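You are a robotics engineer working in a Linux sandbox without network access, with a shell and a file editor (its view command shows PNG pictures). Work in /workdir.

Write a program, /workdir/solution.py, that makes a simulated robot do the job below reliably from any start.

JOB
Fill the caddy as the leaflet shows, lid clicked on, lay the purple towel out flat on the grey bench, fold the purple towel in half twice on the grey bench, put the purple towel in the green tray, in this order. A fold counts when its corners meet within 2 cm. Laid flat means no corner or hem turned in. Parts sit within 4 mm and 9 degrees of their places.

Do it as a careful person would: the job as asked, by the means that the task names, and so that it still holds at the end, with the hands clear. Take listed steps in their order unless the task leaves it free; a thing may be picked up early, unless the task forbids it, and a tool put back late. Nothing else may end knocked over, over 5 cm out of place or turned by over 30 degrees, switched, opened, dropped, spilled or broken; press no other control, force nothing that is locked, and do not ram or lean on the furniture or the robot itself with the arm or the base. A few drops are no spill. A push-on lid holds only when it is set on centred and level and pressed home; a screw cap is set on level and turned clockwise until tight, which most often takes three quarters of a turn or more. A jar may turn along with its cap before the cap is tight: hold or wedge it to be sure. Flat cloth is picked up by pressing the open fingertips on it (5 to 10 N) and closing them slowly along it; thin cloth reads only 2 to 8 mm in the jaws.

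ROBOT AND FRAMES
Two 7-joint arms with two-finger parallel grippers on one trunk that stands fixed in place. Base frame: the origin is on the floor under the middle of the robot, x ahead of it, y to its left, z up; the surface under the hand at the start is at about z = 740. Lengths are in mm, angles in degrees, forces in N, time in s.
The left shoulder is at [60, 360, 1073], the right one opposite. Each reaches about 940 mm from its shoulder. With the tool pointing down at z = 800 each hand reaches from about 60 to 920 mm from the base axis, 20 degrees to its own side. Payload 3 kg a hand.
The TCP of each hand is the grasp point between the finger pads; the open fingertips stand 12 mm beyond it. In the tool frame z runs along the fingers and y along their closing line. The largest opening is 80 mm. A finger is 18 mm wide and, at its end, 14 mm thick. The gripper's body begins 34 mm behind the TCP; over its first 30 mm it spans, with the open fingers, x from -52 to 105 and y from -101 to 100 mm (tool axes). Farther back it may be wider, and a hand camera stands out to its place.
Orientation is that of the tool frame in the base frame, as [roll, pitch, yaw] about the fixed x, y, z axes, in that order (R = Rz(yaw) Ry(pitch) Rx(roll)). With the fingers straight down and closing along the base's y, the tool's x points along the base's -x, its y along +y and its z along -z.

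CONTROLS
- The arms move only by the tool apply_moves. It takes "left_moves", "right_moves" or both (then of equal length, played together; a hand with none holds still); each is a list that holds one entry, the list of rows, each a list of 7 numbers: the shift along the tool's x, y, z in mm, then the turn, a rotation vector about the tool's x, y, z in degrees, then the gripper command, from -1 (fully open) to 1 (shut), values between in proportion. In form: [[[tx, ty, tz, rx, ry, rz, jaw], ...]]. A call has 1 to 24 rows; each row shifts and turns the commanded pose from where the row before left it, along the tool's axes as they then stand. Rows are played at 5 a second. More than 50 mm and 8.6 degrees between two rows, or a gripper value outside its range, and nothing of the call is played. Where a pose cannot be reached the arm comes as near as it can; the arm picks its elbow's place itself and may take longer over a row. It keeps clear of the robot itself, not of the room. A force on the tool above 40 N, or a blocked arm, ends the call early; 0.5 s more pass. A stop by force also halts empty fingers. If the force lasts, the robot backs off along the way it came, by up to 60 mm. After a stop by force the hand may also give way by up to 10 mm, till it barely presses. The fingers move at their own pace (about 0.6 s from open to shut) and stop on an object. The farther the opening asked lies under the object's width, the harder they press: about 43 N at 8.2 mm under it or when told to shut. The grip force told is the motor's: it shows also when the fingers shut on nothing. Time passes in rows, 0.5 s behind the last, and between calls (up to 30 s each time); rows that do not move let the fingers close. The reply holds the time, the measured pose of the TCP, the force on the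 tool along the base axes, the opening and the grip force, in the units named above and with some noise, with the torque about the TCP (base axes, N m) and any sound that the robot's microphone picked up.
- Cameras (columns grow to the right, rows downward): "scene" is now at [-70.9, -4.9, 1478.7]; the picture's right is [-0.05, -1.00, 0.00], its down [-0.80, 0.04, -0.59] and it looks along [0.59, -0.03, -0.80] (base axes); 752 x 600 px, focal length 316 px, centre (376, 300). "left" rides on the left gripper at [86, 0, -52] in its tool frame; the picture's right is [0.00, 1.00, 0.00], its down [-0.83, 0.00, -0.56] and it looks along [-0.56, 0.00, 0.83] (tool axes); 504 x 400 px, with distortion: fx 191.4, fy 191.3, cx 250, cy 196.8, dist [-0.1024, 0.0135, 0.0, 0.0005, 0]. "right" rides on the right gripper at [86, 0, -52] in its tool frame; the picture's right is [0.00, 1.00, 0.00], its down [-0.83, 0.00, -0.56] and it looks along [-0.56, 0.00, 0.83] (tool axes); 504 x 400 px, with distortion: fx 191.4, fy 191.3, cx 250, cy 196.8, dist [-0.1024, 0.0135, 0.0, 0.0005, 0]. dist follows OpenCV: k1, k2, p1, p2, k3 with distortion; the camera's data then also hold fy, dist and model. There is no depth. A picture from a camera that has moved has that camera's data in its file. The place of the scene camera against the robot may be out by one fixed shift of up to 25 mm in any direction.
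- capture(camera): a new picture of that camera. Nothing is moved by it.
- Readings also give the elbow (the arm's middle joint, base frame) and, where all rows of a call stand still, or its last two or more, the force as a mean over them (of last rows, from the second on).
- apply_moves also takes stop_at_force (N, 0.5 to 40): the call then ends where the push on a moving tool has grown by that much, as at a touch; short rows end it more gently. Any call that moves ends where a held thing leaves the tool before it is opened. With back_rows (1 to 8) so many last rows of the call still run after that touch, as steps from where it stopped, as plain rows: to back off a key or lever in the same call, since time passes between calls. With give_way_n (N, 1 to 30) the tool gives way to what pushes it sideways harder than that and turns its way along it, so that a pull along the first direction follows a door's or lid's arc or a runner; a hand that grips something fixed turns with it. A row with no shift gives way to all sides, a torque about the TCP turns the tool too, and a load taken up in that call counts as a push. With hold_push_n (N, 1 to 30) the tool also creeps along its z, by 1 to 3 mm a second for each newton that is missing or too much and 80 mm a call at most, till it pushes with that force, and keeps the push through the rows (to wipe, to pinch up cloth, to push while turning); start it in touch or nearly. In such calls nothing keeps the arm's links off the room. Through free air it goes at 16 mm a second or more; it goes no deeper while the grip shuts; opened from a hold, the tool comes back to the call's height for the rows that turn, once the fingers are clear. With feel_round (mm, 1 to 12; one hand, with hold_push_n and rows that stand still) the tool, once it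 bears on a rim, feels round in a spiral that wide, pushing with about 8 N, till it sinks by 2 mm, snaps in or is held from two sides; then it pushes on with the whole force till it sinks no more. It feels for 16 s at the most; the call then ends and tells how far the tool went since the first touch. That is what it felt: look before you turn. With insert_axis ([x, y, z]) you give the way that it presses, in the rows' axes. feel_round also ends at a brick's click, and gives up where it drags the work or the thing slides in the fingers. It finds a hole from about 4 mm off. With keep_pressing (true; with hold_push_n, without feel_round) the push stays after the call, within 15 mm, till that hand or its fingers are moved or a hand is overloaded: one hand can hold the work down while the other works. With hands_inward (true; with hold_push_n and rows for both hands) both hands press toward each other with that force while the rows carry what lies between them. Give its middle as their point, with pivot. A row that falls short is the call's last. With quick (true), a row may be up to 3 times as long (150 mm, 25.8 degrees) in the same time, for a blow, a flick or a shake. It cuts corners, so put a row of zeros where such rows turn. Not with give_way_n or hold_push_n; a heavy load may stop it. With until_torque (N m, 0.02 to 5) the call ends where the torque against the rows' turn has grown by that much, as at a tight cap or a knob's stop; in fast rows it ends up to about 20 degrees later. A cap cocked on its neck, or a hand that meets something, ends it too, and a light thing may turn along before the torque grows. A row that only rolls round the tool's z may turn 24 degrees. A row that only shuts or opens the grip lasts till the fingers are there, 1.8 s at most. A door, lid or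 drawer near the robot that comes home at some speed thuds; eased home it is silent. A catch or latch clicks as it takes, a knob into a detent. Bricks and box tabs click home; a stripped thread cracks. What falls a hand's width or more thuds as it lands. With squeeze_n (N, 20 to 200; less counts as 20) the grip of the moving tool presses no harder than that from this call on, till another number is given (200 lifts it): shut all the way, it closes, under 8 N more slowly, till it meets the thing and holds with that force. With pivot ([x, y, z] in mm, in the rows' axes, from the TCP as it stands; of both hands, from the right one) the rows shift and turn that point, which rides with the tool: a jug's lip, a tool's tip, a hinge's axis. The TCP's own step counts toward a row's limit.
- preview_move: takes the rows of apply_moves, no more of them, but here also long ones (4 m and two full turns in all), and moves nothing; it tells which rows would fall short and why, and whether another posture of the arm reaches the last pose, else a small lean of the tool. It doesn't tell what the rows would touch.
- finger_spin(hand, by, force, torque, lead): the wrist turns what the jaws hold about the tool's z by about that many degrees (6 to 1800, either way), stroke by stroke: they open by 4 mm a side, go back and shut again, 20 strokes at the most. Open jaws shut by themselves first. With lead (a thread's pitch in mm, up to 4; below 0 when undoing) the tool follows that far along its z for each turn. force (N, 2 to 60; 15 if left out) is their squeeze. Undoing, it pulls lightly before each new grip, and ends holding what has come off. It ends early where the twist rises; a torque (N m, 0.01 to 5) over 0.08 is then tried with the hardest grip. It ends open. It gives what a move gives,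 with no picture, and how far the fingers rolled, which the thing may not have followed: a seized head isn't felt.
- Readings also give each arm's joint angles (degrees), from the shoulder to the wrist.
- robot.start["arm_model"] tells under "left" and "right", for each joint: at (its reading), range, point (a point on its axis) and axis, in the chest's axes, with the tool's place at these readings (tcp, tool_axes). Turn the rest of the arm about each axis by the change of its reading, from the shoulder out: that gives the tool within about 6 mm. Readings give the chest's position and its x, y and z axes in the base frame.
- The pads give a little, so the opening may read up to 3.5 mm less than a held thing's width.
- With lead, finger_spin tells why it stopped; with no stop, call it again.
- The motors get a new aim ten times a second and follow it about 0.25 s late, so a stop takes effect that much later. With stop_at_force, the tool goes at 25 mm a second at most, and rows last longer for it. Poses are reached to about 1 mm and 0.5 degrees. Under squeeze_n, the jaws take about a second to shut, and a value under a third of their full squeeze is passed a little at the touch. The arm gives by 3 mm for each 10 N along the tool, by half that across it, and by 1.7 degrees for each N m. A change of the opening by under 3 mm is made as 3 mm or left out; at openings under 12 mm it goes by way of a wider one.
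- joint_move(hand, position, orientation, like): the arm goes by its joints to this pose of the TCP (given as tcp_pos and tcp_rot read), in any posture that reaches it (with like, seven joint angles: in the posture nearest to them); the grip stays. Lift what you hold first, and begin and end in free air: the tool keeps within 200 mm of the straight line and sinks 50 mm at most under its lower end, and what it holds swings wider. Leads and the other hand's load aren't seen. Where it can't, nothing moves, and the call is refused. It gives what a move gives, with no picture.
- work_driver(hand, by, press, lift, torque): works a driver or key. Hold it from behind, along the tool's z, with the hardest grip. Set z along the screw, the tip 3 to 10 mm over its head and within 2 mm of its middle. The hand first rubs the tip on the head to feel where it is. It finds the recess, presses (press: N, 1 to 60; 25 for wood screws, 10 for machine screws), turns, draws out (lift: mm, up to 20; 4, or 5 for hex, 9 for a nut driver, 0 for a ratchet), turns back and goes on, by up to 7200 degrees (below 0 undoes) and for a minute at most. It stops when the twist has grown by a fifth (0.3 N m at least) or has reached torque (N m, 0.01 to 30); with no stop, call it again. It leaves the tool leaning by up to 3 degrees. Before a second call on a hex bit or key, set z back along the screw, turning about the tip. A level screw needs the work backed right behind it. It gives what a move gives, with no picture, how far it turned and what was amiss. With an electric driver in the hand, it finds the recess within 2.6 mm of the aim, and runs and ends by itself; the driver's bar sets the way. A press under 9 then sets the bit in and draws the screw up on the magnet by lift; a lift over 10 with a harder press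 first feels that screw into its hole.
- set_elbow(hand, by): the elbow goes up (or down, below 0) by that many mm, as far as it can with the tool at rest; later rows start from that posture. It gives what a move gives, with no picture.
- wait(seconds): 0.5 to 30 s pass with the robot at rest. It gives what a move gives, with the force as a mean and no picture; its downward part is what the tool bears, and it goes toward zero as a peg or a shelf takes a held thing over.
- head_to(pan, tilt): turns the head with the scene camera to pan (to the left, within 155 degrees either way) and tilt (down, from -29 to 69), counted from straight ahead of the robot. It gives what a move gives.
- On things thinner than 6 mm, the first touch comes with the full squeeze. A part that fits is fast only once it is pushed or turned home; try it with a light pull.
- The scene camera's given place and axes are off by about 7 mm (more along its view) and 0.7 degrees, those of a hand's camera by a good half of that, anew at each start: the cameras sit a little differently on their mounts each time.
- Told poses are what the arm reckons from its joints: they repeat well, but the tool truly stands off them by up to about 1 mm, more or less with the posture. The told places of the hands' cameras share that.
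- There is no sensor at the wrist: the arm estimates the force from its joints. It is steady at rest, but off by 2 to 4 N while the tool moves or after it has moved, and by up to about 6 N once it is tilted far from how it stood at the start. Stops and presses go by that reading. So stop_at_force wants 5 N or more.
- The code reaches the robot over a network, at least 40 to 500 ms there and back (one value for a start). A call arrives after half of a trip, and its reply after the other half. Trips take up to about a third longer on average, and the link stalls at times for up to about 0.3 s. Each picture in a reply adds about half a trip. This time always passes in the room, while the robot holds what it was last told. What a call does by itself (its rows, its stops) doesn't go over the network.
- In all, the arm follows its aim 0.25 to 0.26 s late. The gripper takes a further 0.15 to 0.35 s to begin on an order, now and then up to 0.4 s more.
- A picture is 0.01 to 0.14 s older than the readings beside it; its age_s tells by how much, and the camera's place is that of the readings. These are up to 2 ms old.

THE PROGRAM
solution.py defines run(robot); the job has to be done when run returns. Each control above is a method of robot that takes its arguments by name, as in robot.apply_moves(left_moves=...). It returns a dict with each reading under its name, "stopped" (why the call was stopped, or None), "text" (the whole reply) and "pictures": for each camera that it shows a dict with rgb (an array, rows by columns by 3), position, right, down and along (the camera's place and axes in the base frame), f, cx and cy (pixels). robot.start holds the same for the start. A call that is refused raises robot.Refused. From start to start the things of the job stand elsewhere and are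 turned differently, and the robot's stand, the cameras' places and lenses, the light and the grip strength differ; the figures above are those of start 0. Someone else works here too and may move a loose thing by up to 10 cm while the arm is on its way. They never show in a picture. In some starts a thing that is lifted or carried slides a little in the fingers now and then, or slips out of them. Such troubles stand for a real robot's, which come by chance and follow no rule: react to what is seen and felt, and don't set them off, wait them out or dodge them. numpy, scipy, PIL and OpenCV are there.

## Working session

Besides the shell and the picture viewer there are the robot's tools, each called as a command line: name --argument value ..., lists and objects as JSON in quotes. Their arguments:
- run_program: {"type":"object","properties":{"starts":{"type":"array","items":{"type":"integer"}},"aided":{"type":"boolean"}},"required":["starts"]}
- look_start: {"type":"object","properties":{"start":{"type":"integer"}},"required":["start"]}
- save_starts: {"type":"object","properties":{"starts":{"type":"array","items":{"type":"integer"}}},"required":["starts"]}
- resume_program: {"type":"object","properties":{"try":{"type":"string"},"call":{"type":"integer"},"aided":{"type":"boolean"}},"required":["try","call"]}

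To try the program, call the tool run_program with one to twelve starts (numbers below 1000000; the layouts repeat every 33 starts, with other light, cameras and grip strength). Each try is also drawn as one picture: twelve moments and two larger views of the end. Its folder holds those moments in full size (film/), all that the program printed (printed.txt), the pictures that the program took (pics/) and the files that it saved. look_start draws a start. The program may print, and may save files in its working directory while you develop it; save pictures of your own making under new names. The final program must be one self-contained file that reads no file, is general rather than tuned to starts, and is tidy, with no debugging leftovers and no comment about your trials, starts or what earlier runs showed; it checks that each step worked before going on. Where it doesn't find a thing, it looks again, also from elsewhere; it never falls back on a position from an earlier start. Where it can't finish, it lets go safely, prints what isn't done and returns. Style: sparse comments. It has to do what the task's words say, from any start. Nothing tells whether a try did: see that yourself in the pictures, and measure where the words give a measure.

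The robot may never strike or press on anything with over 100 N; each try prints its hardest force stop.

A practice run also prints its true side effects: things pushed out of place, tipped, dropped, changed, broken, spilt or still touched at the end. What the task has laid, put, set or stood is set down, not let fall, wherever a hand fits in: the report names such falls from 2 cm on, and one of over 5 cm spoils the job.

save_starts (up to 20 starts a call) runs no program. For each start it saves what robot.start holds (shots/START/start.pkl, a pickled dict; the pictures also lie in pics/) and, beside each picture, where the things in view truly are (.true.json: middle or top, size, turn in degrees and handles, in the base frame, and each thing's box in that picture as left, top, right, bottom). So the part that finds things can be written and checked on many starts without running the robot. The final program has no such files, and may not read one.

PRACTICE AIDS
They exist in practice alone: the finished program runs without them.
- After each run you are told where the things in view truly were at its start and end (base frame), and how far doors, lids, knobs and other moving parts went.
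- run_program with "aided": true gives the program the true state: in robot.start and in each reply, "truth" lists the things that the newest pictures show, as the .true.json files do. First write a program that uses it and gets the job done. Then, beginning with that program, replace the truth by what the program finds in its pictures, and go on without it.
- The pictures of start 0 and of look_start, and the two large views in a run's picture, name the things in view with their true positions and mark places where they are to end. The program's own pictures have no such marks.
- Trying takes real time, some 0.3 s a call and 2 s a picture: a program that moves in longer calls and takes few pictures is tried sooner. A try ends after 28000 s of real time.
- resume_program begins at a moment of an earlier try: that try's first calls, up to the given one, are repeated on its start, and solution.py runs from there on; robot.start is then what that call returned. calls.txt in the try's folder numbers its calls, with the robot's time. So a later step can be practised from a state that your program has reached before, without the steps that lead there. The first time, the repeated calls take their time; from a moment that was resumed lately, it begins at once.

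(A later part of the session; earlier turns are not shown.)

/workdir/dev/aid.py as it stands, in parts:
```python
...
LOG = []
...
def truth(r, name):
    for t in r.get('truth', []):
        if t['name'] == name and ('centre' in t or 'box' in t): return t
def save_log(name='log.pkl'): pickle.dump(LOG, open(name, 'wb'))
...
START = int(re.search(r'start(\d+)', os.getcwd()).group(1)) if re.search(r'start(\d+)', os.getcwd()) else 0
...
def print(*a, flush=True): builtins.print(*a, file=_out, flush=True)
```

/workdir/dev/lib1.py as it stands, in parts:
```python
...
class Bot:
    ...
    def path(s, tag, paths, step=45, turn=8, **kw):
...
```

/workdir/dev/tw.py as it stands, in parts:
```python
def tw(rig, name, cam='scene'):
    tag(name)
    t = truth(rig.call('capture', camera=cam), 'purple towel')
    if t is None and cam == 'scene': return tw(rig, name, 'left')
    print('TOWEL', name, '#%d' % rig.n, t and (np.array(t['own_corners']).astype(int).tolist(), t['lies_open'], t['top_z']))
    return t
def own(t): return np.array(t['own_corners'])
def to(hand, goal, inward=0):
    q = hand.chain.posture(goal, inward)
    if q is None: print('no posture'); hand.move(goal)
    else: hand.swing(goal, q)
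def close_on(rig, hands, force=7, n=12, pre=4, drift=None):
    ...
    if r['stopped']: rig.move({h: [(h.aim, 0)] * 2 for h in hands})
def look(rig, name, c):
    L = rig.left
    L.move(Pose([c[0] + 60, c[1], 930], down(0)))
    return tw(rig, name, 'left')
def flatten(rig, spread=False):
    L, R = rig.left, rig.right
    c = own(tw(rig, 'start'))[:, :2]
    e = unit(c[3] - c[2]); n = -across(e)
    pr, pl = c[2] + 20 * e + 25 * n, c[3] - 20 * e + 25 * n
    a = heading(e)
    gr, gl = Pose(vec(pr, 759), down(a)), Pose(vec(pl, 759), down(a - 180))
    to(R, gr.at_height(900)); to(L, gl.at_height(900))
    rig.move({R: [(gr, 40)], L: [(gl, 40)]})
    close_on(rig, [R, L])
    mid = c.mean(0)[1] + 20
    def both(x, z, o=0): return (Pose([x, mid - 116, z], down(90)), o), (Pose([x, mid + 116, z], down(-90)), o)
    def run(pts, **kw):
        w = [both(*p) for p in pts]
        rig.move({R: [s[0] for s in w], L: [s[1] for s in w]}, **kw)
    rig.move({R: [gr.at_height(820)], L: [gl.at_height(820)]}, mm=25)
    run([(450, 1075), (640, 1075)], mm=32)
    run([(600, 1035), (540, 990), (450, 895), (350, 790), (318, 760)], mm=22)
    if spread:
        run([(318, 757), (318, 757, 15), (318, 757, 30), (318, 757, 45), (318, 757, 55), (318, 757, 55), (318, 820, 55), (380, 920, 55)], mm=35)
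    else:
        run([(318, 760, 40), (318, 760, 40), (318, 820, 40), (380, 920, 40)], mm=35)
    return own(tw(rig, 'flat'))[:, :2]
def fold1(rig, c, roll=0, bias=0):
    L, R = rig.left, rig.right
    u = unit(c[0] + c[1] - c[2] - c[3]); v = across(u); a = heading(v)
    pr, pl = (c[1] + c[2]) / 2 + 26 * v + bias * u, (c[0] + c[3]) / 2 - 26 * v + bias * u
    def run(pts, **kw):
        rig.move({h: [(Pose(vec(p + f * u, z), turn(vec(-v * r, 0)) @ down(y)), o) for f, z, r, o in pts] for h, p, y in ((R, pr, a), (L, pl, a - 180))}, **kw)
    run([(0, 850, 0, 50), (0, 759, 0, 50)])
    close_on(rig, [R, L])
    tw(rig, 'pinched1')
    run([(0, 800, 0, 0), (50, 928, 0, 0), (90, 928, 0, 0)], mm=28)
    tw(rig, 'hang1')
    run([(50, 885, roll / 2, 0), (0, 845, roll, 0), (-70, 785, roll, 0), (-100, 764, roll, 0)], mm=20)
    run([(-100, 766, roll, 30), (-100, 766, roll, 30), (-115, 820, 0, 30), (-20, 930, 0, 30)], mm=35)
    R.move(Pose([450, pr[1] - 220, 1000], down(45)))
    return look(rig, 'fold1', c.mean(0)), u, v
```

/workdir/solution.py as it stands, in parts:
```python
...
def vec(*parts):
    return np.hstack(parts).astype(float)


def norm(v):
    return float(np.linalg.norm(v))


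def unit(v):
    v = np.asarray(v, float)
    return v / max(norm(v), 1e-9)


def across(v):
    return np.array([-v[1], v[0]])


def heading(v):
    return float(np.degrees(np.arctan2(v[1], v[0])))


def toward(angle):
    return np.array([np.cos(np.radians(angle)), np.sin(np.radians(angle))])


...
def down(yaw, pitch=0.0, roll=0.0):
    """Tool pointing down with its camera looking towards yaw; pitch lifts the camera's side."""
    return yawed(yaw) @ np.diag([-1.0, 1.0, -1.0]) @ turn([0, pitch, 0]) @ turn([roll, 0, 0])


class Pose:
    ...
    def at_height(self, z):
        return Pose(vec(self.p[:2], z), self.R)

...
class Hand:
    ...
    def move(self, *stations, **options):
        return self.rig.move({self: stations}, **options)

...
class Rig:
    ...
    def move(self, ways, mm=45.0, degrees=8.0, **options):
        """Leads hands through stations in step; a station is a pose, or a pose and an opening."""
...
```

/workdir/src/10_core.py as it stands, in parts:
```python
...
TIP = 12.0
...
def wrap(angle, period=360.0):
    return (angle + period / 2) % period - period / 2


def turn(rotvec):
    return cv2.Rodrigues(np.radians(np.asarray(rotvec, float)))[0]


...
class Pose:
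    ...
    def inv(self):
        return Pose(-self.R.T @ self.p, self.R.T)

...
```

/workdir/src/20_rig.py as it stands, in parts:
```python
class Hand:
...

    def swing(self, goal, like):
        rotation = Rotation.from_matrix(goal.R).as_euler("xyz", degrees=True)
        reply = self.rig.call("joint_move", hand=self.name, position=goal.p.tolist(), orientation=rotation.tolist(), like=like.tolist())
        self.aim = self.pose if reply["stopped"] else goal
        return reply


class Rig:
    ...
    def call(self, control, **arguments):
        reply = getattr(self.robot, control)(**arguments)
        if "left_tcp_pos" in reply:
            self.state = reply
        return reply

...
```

```bash
cd /workdir; cat runs/013*/out.txt | cut -c1-260; grep -A6 -B1 -i refus runs/012_start112/out.txt; python3 - <<'E'
import pickle
L=pickle.load(open('/workdir/runs/012_start112/log.pkl','rb'))
print(L[0][3]['left_tcp_pos'],L[0][3]['right_tcp_pos'])
E
```

```text
90 0 0 dist 132 [-0. 26. -0. -0.  0.  0.] [  0. -26.   1.   0.   0.   0.] [ 172. -279. 1369.] ['left hand out of reach, approached as far as the arm can: row 5 (row 5: the arm would meet the other arm; short by 10.0 mm and 0.0 degrees)']
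90 -12 0 dist 83 [-1.  2.  0. -0. -0.  0.] [-0. -1. -0.  0.  0. -0.] [ 175.1 -277.  1367. ] []
90 -22 0 dist 94 [ 0.  0. -0.  0. -0. -0.] [ -0. -13.  -1.  -0.   0.  -0.] [ 185.  -290.  1366.2] ['left hand out of reach, approached as far as the arm can: row 5 (row 5: the arm would meet the other arm; short by 13.0 mm and 0.0 degrees)']
   aim kept?
90 -22 30 dist 80 [-0.  1. -1.  0. -0.  0.] [ 0.  1. -0. -0. -0.  0.] [ 235.9 -304.  1341.9] []
90 -22 -30 dist 126 [-0. 19. -0.  0. -0. -0.] [ -0. -27.   0.  -0.  -0.   0.] [ 110.8 -198.1 1352. ] ['left hand out of reach, approached as far as the arm can: row 4 (row 4: the arm would meet the other arm; short by 9.0 mm and 0.0 degrees)']
   aim kept?
135 0 0 dist 172 [-32.  31.   0.   0.  -0.   0.] [ 33. -34.   0.  -0.  -0.   0.] [ 290.9 -383.  1303. ] ['stopped in row 4 (left hand): the arm was blocked (arm near the other arm); the commanded pose is now the measured one']
135 -12 0 dist 83 [-2.  1. -1. -0.  0.  0.] [ 1. -1. -0.  0.  0.  0.] [ 305.1 -398.1 1285.1] []
135 -22 0 dist 79 [ 1.  0.  0. -0.  0.  0.] [-0. -0.  1. -0. -0.  0.] [ 315.9 -419.9 1266. ] []
135 -22 30 dist 80 [-0. -0. -0.  0.  0.  0.] [-0.  0. -1. -0.  0.  0.] [ 341. -345. 1238.] []
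135 -22 -30 dist 249 [-61.  58.  -1.  19. -19.  -0.] [ 60. -61.  -1.  19. -18.  -0.] [ 307.1 -443.  1270.1] ['the right forearm leant on something, up to 48 N']
180 0 0 dist 171 [-36.   1.   0.  -0.   0.  -0.] [54. -1.  1. -0. -0.  0.] [ 362.  -404.1 1187.8] ['left hand out of reach, approached as far as the arm can: row 3 (row 3: the arm would meet the other arm; short by 18.0 mm and 0.0 degrees)']
   aim kept?
180 -12 0 dist 83 [-2.  0. -1. -0.  0.  0.] [2. 0. 0. 0. 0. 0.] [ 367.9 -407.9 1171.9] []
180 -22 0 dist 80 [ 0. -1. -1. -0.  0.  0.] [-0. -1.  0. -0. -0. -0.] [ 374.  -401.1 1152.9] []
180 -22 30 dist 81 [ 0. -1. -1. -0.  0.  0.] [ 1. -0.  0.  0. -0.  0.] [ 363.  -282.9 1166. ] []
180 -22 -30 dist 256 [-88.  -1.  -0.  -0.   0.   0.] [88. -0. -1.  0. -0. -0.] [ 372.9 -452.  1091.1] ['the right upper arm leant on something, up to 28 N']
45 0 0 dist 98 [-39.  17.  -0.  -1.  -0. -29.] [ 42. -21.   0.   1.   1. -28.] [ 297.  -403.  1294.2] ['left hand out of reach, approached as far as the arm can: row 10 (row 10: the arm would meet the other arm; short by 7.0 mm and 4.0 degrees)']
45 -12 0 dist 83 [ 0.  2.  0.  0.  0. -0.] [-1. -1. -0.  0. -0. -0.] [ 251.  -368.1 1338. ] []
45 -22 0 dist 80 [-0.  1.  0.  0. -0.  0.] [ 1.  0. -1. -0.  0. -0.] [ 234.8 -349.  1348.8] []
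45 -22 30 dist 213 [52. 39.  1.  6.  6. -1.] [-49. -48.  -1.   5.   5.  -0.] [ 253.2 -427.  1327.9] ['the right forearm leant on something, up to 34 N']
45 -22 -30 dist 80 [ 0.  0. -0. -0. -0. -0.] [ 0. -0.  0. -0.  0. -0.] [ 208.1 -304.3 1358. ] []
0 0 0 dist 205 [62.  0.  0.  0.  0. -0.] [-62.   0.   0.   0.   0.   0.] [ 211.1 -312.  1359.1] ['stopped in row 3 (left hand): the arm was blocked (arm near the other arm); the commanded pose is now the measured one']
0 -12 0 dist 83 [ 2. -0.  0.  0. -0. -0.] [-1. -1. -1. -0. -0. -0.] [ 215.9 -300.7 1354. ] []
0 -22 0 dist 80 [ 0. -0. -1. -0. -0. -0.] [-0. -1. -1.  0.  0.  0.] [ 201.  -289.8 1358.9] []
0 -22 30 dist 81 [ 0. -0. -1.  0.  0.  0.] [-0.  0. -1. -0.  0. -0.] [ 132.  -196.9 1346.1] []
0 -22 -30 dist 81 [ 1. -0. -1.  0. -0. -0.] [-0. -0. -1. -0.  0.  0.] [  46.9 -144.  1318. ] []
TOWEL start #1 ([[460, 60, 743], [557, -28, 746], [390, -109, 743], [326, 146, 743]], 0.48, 782.0)
   REFUSED joint_move it found no way there; nothing moved
[406.3, 56.6, 1049.4] [527.9, -312.1, 1091.2]
```

```bash
cd /workdir && cat > src/30_view.py <<'E'


# ---------------------------------------------------------------- pictures

class View:
    """One picture of a hand camera. The hand's mount correction is applied to its told place."""

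    def __init__(self, picture, hand, tool):
        self.hand, self.tool = hand, tool
        self.told = Pose(picture["position"], Rotation.from_matrix(np.array([picture[k] for k in ("right", "down", "along")]).T).as_matrix())
        self.matrix = np.array([[picture["f"], 0, picture["cx"]], [0, picture.get("fy", picture["f"]), picture["cy"]], [0, 0, 1]], float)
        self.dist = np.array(picture.get("dist", np.zeros(5)), float)
        self.rgb = cv2.GaussianBlur(picture["rgb"].astype(np.float32), (0, 0), 0.6)
        self.rgb *= self.white_balance()
        hsv = cv2.cvtColor(self.rgb / 255, cv2.COLOR_RGB2HSV)
        self.hue, self.sat, self.val = hsv[..., 0], hsv[..., 1], hsv[..., 2]

    def white_balance(self):
        shell = np.median(self.rgb[-35:, 120:-120].reshape(-1, 3), axis=0) + 1
        return np.clip(shell.mean() / shell, 0.8, 1.25).astype(np.float32)

    def camera(self, mount=None):
        mount = self.hand.mount if mount is None else mount
        return self.told * Pose(mount[:3], turn(mount[3:]))

    def pixels(self, points, mount=None):
        local = self.camera(mount).inv()(points)
        x, y = (np.clip(local[..., i] / np.maximum(local[..., 2], 1), -2.5, 2.5) for i in (0, 1))
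        k1, k2, p1, p2, k3 = self.dist
        r = x * x + y * y
        gain = 1 + r * (k1 + r * (k2 + r * k3))
        x, y = x * gain + 2 * p1 * x * y + p2 * (r + 2 * x * x), y * gain + p1 * (r + 2 * y * y) + 2 * p2 * x * y
        return np.stack([x, y], -1) * self.matrix.diagonal()[:2] + self.matrix[:2, 2]

    def on_level(self, pixels, z):
        flat = cv2.undistortPointsIter(np.asarray(pixels, float).reshape(-1, 1, 2), self.matrix, self.dist, None, None, (3, 30, 1e-4))[:, 0]
        camera = self.camera()
        rays = np.c_[flat, np.ones(len(flat))] @ camera.R.T
        return (camera.p + rays * ((z - camera.p[2]) / np.minimum(rays[:, 2:], -0.05)))[:, :2]

    def sample(self, image, pixels, border=cv2.BORDER_CONSTANT):
        pixels = np.asarray(pixels, np.float32)
        return cv2.remap(np.asarray(image, np.float32), pixels[..., 0], pixels[..., 1], cv2.INTER_LINEAR, borderMode=border)

    def shows(self, points):
        """Which points are in the picture and clear of the gripper."""
        pixels, size = self.pixels(points), np.array(self.val.shape[::-1])
        finger_line = self.pixels(self.tool([12, 0, TIP]))[1] - 4
        return np.all((pixels > 3) & (pixels < size - 4), axis=-1) & (pixels[..., 1] < finger_line)

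    def coloured(self, hue, spread, sat=0.25, val=0.08):
        return (np.abs(wrap(self.hue - hue)) < spread) & (self.sat > sat) & (self.val > val)


def blobs(mask, least):
    labels, count = ndimage.label(mask)
    sizes = np.bincount(labels.ravel(), minlength=count + 1)
    return [labels == i for i in np.argsort(-sizes) if i and sizes[i] >= least]


def outline(mask):
    contours = cv2.findContours(mask.astype(np.uint8), cv2.RETR_EXTERNAL, cv2.CHAIN_APPROX_NONE)[0]
    return max(contours, key=len)[:, 0].astype(float)


def area(polygon):
    return float(cv2.contourArea(np.asarray(polygon, np.float32)))
E
python3 - <<'E'
s=open('src/20_rig.py').read()
s=s.replace('''    def swing(self, goal, like):''','''    def look(self):
        return View(self.rig.call("capture", camera=self.name)["pictures"][self.name], self, self.pose)

    def swing(self, goal, like):''')
open('src/20_rig.py','w').write(s)
E
cat > dev/off.py <<'E'
"""offline helpers"""
import glob,pickle,types,sys
src=''.join(open(f).read() for f in sorted(glob.glob('/workdir/src/*.py')))
open('/tmp/allsrc.py','w').write(src); sys.path.insert(0,'/tmp')
from allsrc import *
def pose_of(rd,h): return Pose(rd[h+'_tcp_pos'],Rotation.from_euler('xyz',rd[h+'_tcp_rot'],degrees=True).as_matrix())
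def load(d):
    L=pickle.load(open(d+'/log.pkl','rb')); hands={h:types.SimpleNamespace(mount=np.zeros(6),name=h) for h in('left','right')}; out=[]
    for tag,cam,rep,rd in L:
        if cam=='scene': continue
        v=View(rep['pictures'][cam],hands[cam],pose_of(rd,cam)); v.tag=tag; v.cam=cam; v.rd=rd; v.truth={t['name']:t for t in rep.get('truth',[]) if 'centre' in t}; out.append(v)
    return out
def start_views(s):
    st=pickle.load(open('/workdir/shots/%d/start.pkl'%s,'rb'))
    return [View(st['pictures'][h],types.SimpleNamespace(mount=np.zeros(6),name=h),pose_of(st,h)) for h in('left','right')]
TRUTH=pickle.load(open('/workdir/truth.pkl','rb'))
def runs(p): return sorted(glob.glob('/workdir/runs/%s*'%p),key=lambda s:int(s.split('start')[1]))
def bgr(v): return np.clip(v.rgb[...,::-1],0,255).astype(np.uint8).copy()
def tile(ims,cols,sc=1,name='/workdir/pics/a.png'):
    h=max(i.shape[0] for i in ims); w=max(i.shape[1] for i in ims)
    ims=[cv2.copyMakeBorder(i,0,h-i.shape[0],0,w-i.shape[1],0) for i in ims]
    while len(ims)%cols: ims.append(ims[0]*0)
    im=np.vstack([np.hstack(ims[i:i+cols]) for i in range(0,len(ims),cols)])
    cv2.imwrite(name,cv2.resize(im,None,fx=sc,fy=sc,interpolation=cv2.INTER_AREA if sc<1 else cv2.INTER_CUBIC))
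np.set_printoptions(precision=1,suppress=True,linewidth=200)
E
cd dev; python3 - <<'E'
from off import *
import collections
S=collections.defaultdict(list)
for s in range(33):
    T=TRUTH[s]
    for v in start_views(s):
        P={}
        for n,dz in [('purple towel',0),('hand cream jar',17.5),('dusting brush',39),('sanding block',12),('green tray',-5),('pink t-shirt',0),('laundry bin',-25)]:
            if n in T: P[n]=np.array(T[n]['centre'])+[0,0,dz]
        P['caddy']=np.array(T['wooden caddy']['centre'])+[10,10,14]
        P['board']=np.array(T['wooden caddy']['centre'])+[-130,-105,-14]
        P['bench']=np.array(T['purple towel']['centre'])+[170,60,-14]
        P['bottlecap']=np.array(T['nail oil bottle']['centre'])+[0,0,33]
        P['lid']=np.array(T['cream jar lid']['centre'])+[0,18,6]
        for n,p in P.items():
            if v.shows(p):
                x,y=np.round(v.pixels(p)).astype(int)
                c=v.rgb[y-1:y+2,x-1:x+2].reshape(-1,3).mean(0)/255
                S[n].append(cv2.cvtColor(c[None,None].astype(np.float32),cv2.COLOR_RGB2HSV)[0,0])
        S['wb'].append(np.median(v.rgb[-35:,120:-120].reshape(-1,3),0))
for n,a in S.items():
    a=np.array(a); 
    if n!='wb': a=a*[1,100,100]
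    print(n,len(a),[np.percentile(a[:,i],[0,10,50,90,100]).round().astype(int).tolist() for i in range(3)])
E
```

```text
green tray 28 [[135, 137, 139, 142, 152], [16, 17, 23, 27, 29], [47, 52, 64, 75, 88]]
pink t-shirt 8 [[340, 340, 341, 343, 344], [38, 39, 41, 45, 45], [31, 37, 73, 87, 88]]
bench 66 [[20, 53, 197, 228, 301], [0, 1, 2, 4, 7], [40, 50, 59, 72, 81]]
wb 66 [[75, 100, 126, 150, 202], [75, 100, 126, 150, 202], [75, 100, 126, 150, 202]]
purple towel 57 [[259, 264, 268, 272, 275], [23, 31, 35, 39, 50], [11, 24, 43, 62, 80]]
hand cream jar 61 [[18, 22, 24, 27, 97], [6, 16, 18, 21, 24], [44, 61, 74, 89, 98]]
dusting brush 32 [[233, 334, 339, 350, 355], [2, 15, 18, 20, 22], [35, 48, 57, 68, 78]]
sanding block 20 [[133, 138, 142, 147, 150], [24, 25, 27, 28, 29], [41, 45, 56, 72, 76]]
caddy 63 [[32, 33, 34, 36, 37], [40, 44, 47, 50, 55], [34, 48, 58, 70, 82]]
board 40 [[15, 222, 237, 283, 340], [0, 2, 5, 8, 19], [15, 18, 26, 35, 46]]
bottlecap 35 [[23, 31, 36, 53, 220], [1, 3, 6, 10, 16], [35, 46, 63, 79, 96]]
lid 47 [[44, 80, 111, 128, 179], [3, 6, 11, 18, 20], [17, 25, 37, 64, 73]]
laundry bin 27 [[33, 35, 37, 41, 42], [13, 23, 28, 30, 33], [36, 47, 58, 73, 81]]
```

```bash
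cd /workdir && python3 - <<'E'
s=open('dev/tw.py').read()
s=s.replace('''def look(rig, name, c):
    L = rig.left
    L.move(Pose([c[0] + 60, c[1], 930], down(0)))
    return tw(rig, name, 'left')''','''def look(rig, name, c, z=950, yaw=0):
    L = rig.left
    cam = np.array(c[:2]) + 0
    L.move(Pose(vec(cam + 55 * toward(yaw), z), down(yaw, 20)))
    t = tw(rig, name, 'left')
    v = View(LOG[-1][2]['pictures']['left'], L, L.pose)
    t['edge'] = v.on_level(outline(blobs(v.coloured(268, 22, 0.17), 200)[0]), 752)
    return t
def result(name, t, u, v):
    c = own(t)[:, :2]
    d = max(norm(a - b) for a in c for b in c)
    print('RESULT', name, np.round((c - c.mean(0)) @ np.array([u, v]).T).astype(int).tolist(), 'spread %.0f' % d, t['lies_open'], t['top_z'])''')
s=s.replace("to(R, gr.at_height(900)); to(L, gl.at_height(900))","rig.move({R: [gr.at_height(950)], L: [gl.at_height(950)]})")
s=s.replace("""    R.move(Pose([450, pr[1] - 220, 1000], down(45)))
    return look(rig, 'fold1', c.mean(0)), u, v""","""    R.move(Pose([430, pr[1] - 150, 1000], down(45)))
    return look(rig, 'fold1', c.mean(0) - 30 * u), u, v""")
s+='''
def transfer(rig, t, w, kind, u, v, tray):
    """w points from the corners to the second spine"""
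    L = rig.left; n = across(w); e = t['edge']
    mid = ((e @ n).max() + (e @ n).min()) / 2
    front = (e @ w)[np.abs(e @ n - mid) < 12].max()
    p = w * front + n * mid
    if kind == 'corner':
        w2 = unit(w * 137 - u * 160); p = e[np.argmax(e @ w2)]; w = w2; n = across(w)
    yaw = heading(n); yaw = wrap(yaw + 20, 180) - 20
    def P(f, z, r=0, o=0, p=p, w=w, yaw=yaw): return (Pose(vec(p + f * w, z), turn(vec(across(w) * r, 0)) @ down(yaw)), o)
    if kind in ('roll', 'corner'):
        r, o = 30, 60
        L.move(P(0, 860, r, o), P(-8, 800, r, o), P(-10, 774, r, o))
        L.move(P(-13, 772, r, 45), P(-13, 769, r - 3, 30), P(-11, 766, r - 6, 15), P(-9, 764, r - 8, 0), P(-9, 764, r - 8, 0), P(-9, 764, r - 8, 0)); r = 22; f0 = -9
    elif kind == 'roll2':
        r, o = 15, 70
        L.move(P(-22, 860, r, o), P(-22, 768, r, o))
        close_on(rig, [L], force=6, n=14); f0 = -22
    else:
        r, o = 0, 70
        L.move(P(-25, 860, r, o), P(-25, 772, r, o))
        close_on(rig, [L], force=8, n=14); f0 = -25
    t = tw(rig, 'regrasp', 'left'); result('regrasp', t, u, v); print('GAP', L.gap)
    top = 960 if kind == 'corner' else 910
    L.move(P(f0, 800, r), P(f0 - 30, 850, r), P(f0 - 60, top, r), P(f0 - 60, top + 20, r), mm=25)
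    tw(rig, 'hang3')
    c = np.array(tray['centre'][:2]); a = tray['yaw']
    a = min([a + 90 * k for k in range(-4, 5)], key=lambda x: abs(wrap(x - heading(w if kind != 'corner' else unit(w * 137 + across(w) * 160)))))
    turnby = wrap(a - heading(w if kind != 'corner' else unit(w * 137 + across(w) * 160)))
    w3 = toward(heading(w) + turnby); half = 100 if kind == 'corner' else 65
    def Q(f, z, r=0, o=0): return P(f + half, z, r, o, c, w3, yaw + turnby)
    k = 1.4 if kind == 'corner' else 1
    L.move(Q(-140 * k, top + 20, r), Q(-135 * k, top - 5, r))
    L.move(Q(-105 * k, top - 45 * k, r), Q(-65 * k, top - 80 * k, r), Q(-20, 797, r), Q(0, 778, r), mm=18)
    L.move(Q(0, 779, r, 45), Q(0, 779, r, 45), Q(15, 840, r / 2, 45), Q(0, 930, 0, 45), mm=30)
    t = look(rig, 'tray', c); result('tray', t, toward(heading(u) + turnby), toward(heading(v) + turnby))
'''
open('dev/tw.py','w').write(s)
E
cat > dev/e2.py <<'E'
VARS = [dict(kind='two', o=80, roll=25, re='roll'), dict(kind='two', o=80, roll=25, re='vert'), dict(kind='two', o=60, roll=25, re='corner'), dict(kind='two', o=60, roll=25, re='roll2'),
        dict(kind='two', o=70, roll=0, re='vert'), dict(kind='two', o=70, roll=42, re='roll'), dict(kind='end', re='roll', push=1), dict(kind='end', re='roll2', push=0)]
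def run(robot):
    rig = Rig(robot); L, R = rig.left, rig.right
    k = START // 33 - 1; V = VARS[k]; print('VAR', V)
    try:
        c = flatten(rig, spread=True)
        tray = [t for e in LOG for t in e[2].get('truth', []) if t['name'] == 'green tray' and 'centre' in t]
        t, u, v = fold1(rig, c, roll=15, bias=6)
        tray = truth(LOG[-1][2], 'green tray') and [t for e in LOG for t in e[2].get('truth', []) if t['name'] == 'green tray' and 'centre' in t][-1]
        c = own(t)[:, :2]
        a = heading(u)
        if V['kind'] == 'two':
            pr, pl = c.mean(0) - 130 * u - 8 * v, c.mean(0) - 28 * u - 8 * v
            def go(*pts, **kw):
                rig.move({h: [(Pose(vec(p + f * v, z), turn(vec(-u * r, 0)) @ down(y, -13)), o) for f, z, r, o in pts] for h, p, y in ((R, pr, a), (L, pl, a - 180))}, **kw)
            L.move(Pose(vec(pl + 60 * u, 930), down(-90)), Pose(vec(pl + 60 * u, 930), down(a - 180, -13)))
            R.move(Pose(vec(pr - 30 * u, 930), down(a, -13)))
            go((0, 860, 0, V['o']), (0, 765, 0, V['o']))
            close_on(rig, [R, L], force=10, n=17)
            tw(rig, 'pinched2', 'left'); print('GAP', R.gap, L.gap)
            r = V['roll']
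            go((0, 800, 0, 0), (-20, 905, 0, 0), (-50, 905, r, 0), mm=25)
            tw(rig, 'hang2')
            zf = 795 if r > 30 else 772
            go((-20, 865, r, 0), (20, 830, r, 0), (60, zf + 15, r, 0), (85, zf, r, 0), mm=18)
            tw(rig, 'down2')
            go((85, zf + 2, r, 45), (85, zf + 2, r, 45), (105, 840, r / 2, 45), (90, 920, 0, 45), mm=30)
            rig.move({R: [Pose([430, pr[1] - 250, 1000], down(30))], L: [Pose(vec(pl + 60 * u + 100 * v, 950), down(-90))]})
            w = v; where = c.mean(0) - 80 * u + 20 * v
        else:
            end = (c[1] + c[2]) / 2; o = 60
            p = end - 80 * u + v * (o / 2 - 8)
            def P(f, z, r=0, o=0): return (Pose(vec(p + f * v, z), turn(vec(u * r, 0)) @ down(a)), o)
            L.move(P(0, 850, 6, o), P(0, 761, 6, o))
            close_on(rig, [L], force=8, n=17, drift={L: vec(v * o / 2, 0)})
            f0 = o / 2; f1 = 275 - 50 - (o / 2 - 8) - (11 if V['push'] else 22)
            L.move(P(f0, 790), P(f0 + 35, 835), P((f0 + f1) / 2 + 10, 850, 10), P(f1 - 25, 825, 20), P(f1, 790, 25), mm=20)
            tw(rig, 'down2')
            L.move(P(f1, 790, 25, 40), P(f1, 790, 25, 40), P(f1 + 5, 840, 10, 40), P(f1, 900, 0, 40), mm=25)
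            w = -v; where = c.mean(0) - 80 * u + 70 * v
            if V['push']:
                t = look(rig, 'unpushed', where); result('unpushed', t, u, v); c2 = own(t)[:, :2]
                q = c2[3] - 14 * u
                def P(f, z): return (Pose(vec(q + (f + 14) * v, z), down(a)), 0)
                L.move(P(40, 830), P(40, 754.5)); L.move(P(0, 754.5), P(0, 754.5), P(25, 754.5), P(25, 850), mm=10)
        t = look(rig, 'fold2', where); result('fold2', t, u, v)
        transfer(rig, t, w, V['re'], u, v, tray)
    finally:
        save_log()
E
cat src/*.py dev/aid.py dev/tw.py dev/e2.py > solution.py; python3 -c "import ast;ast.parse(open('solution.py').read())"
```

```text
(no output)
```

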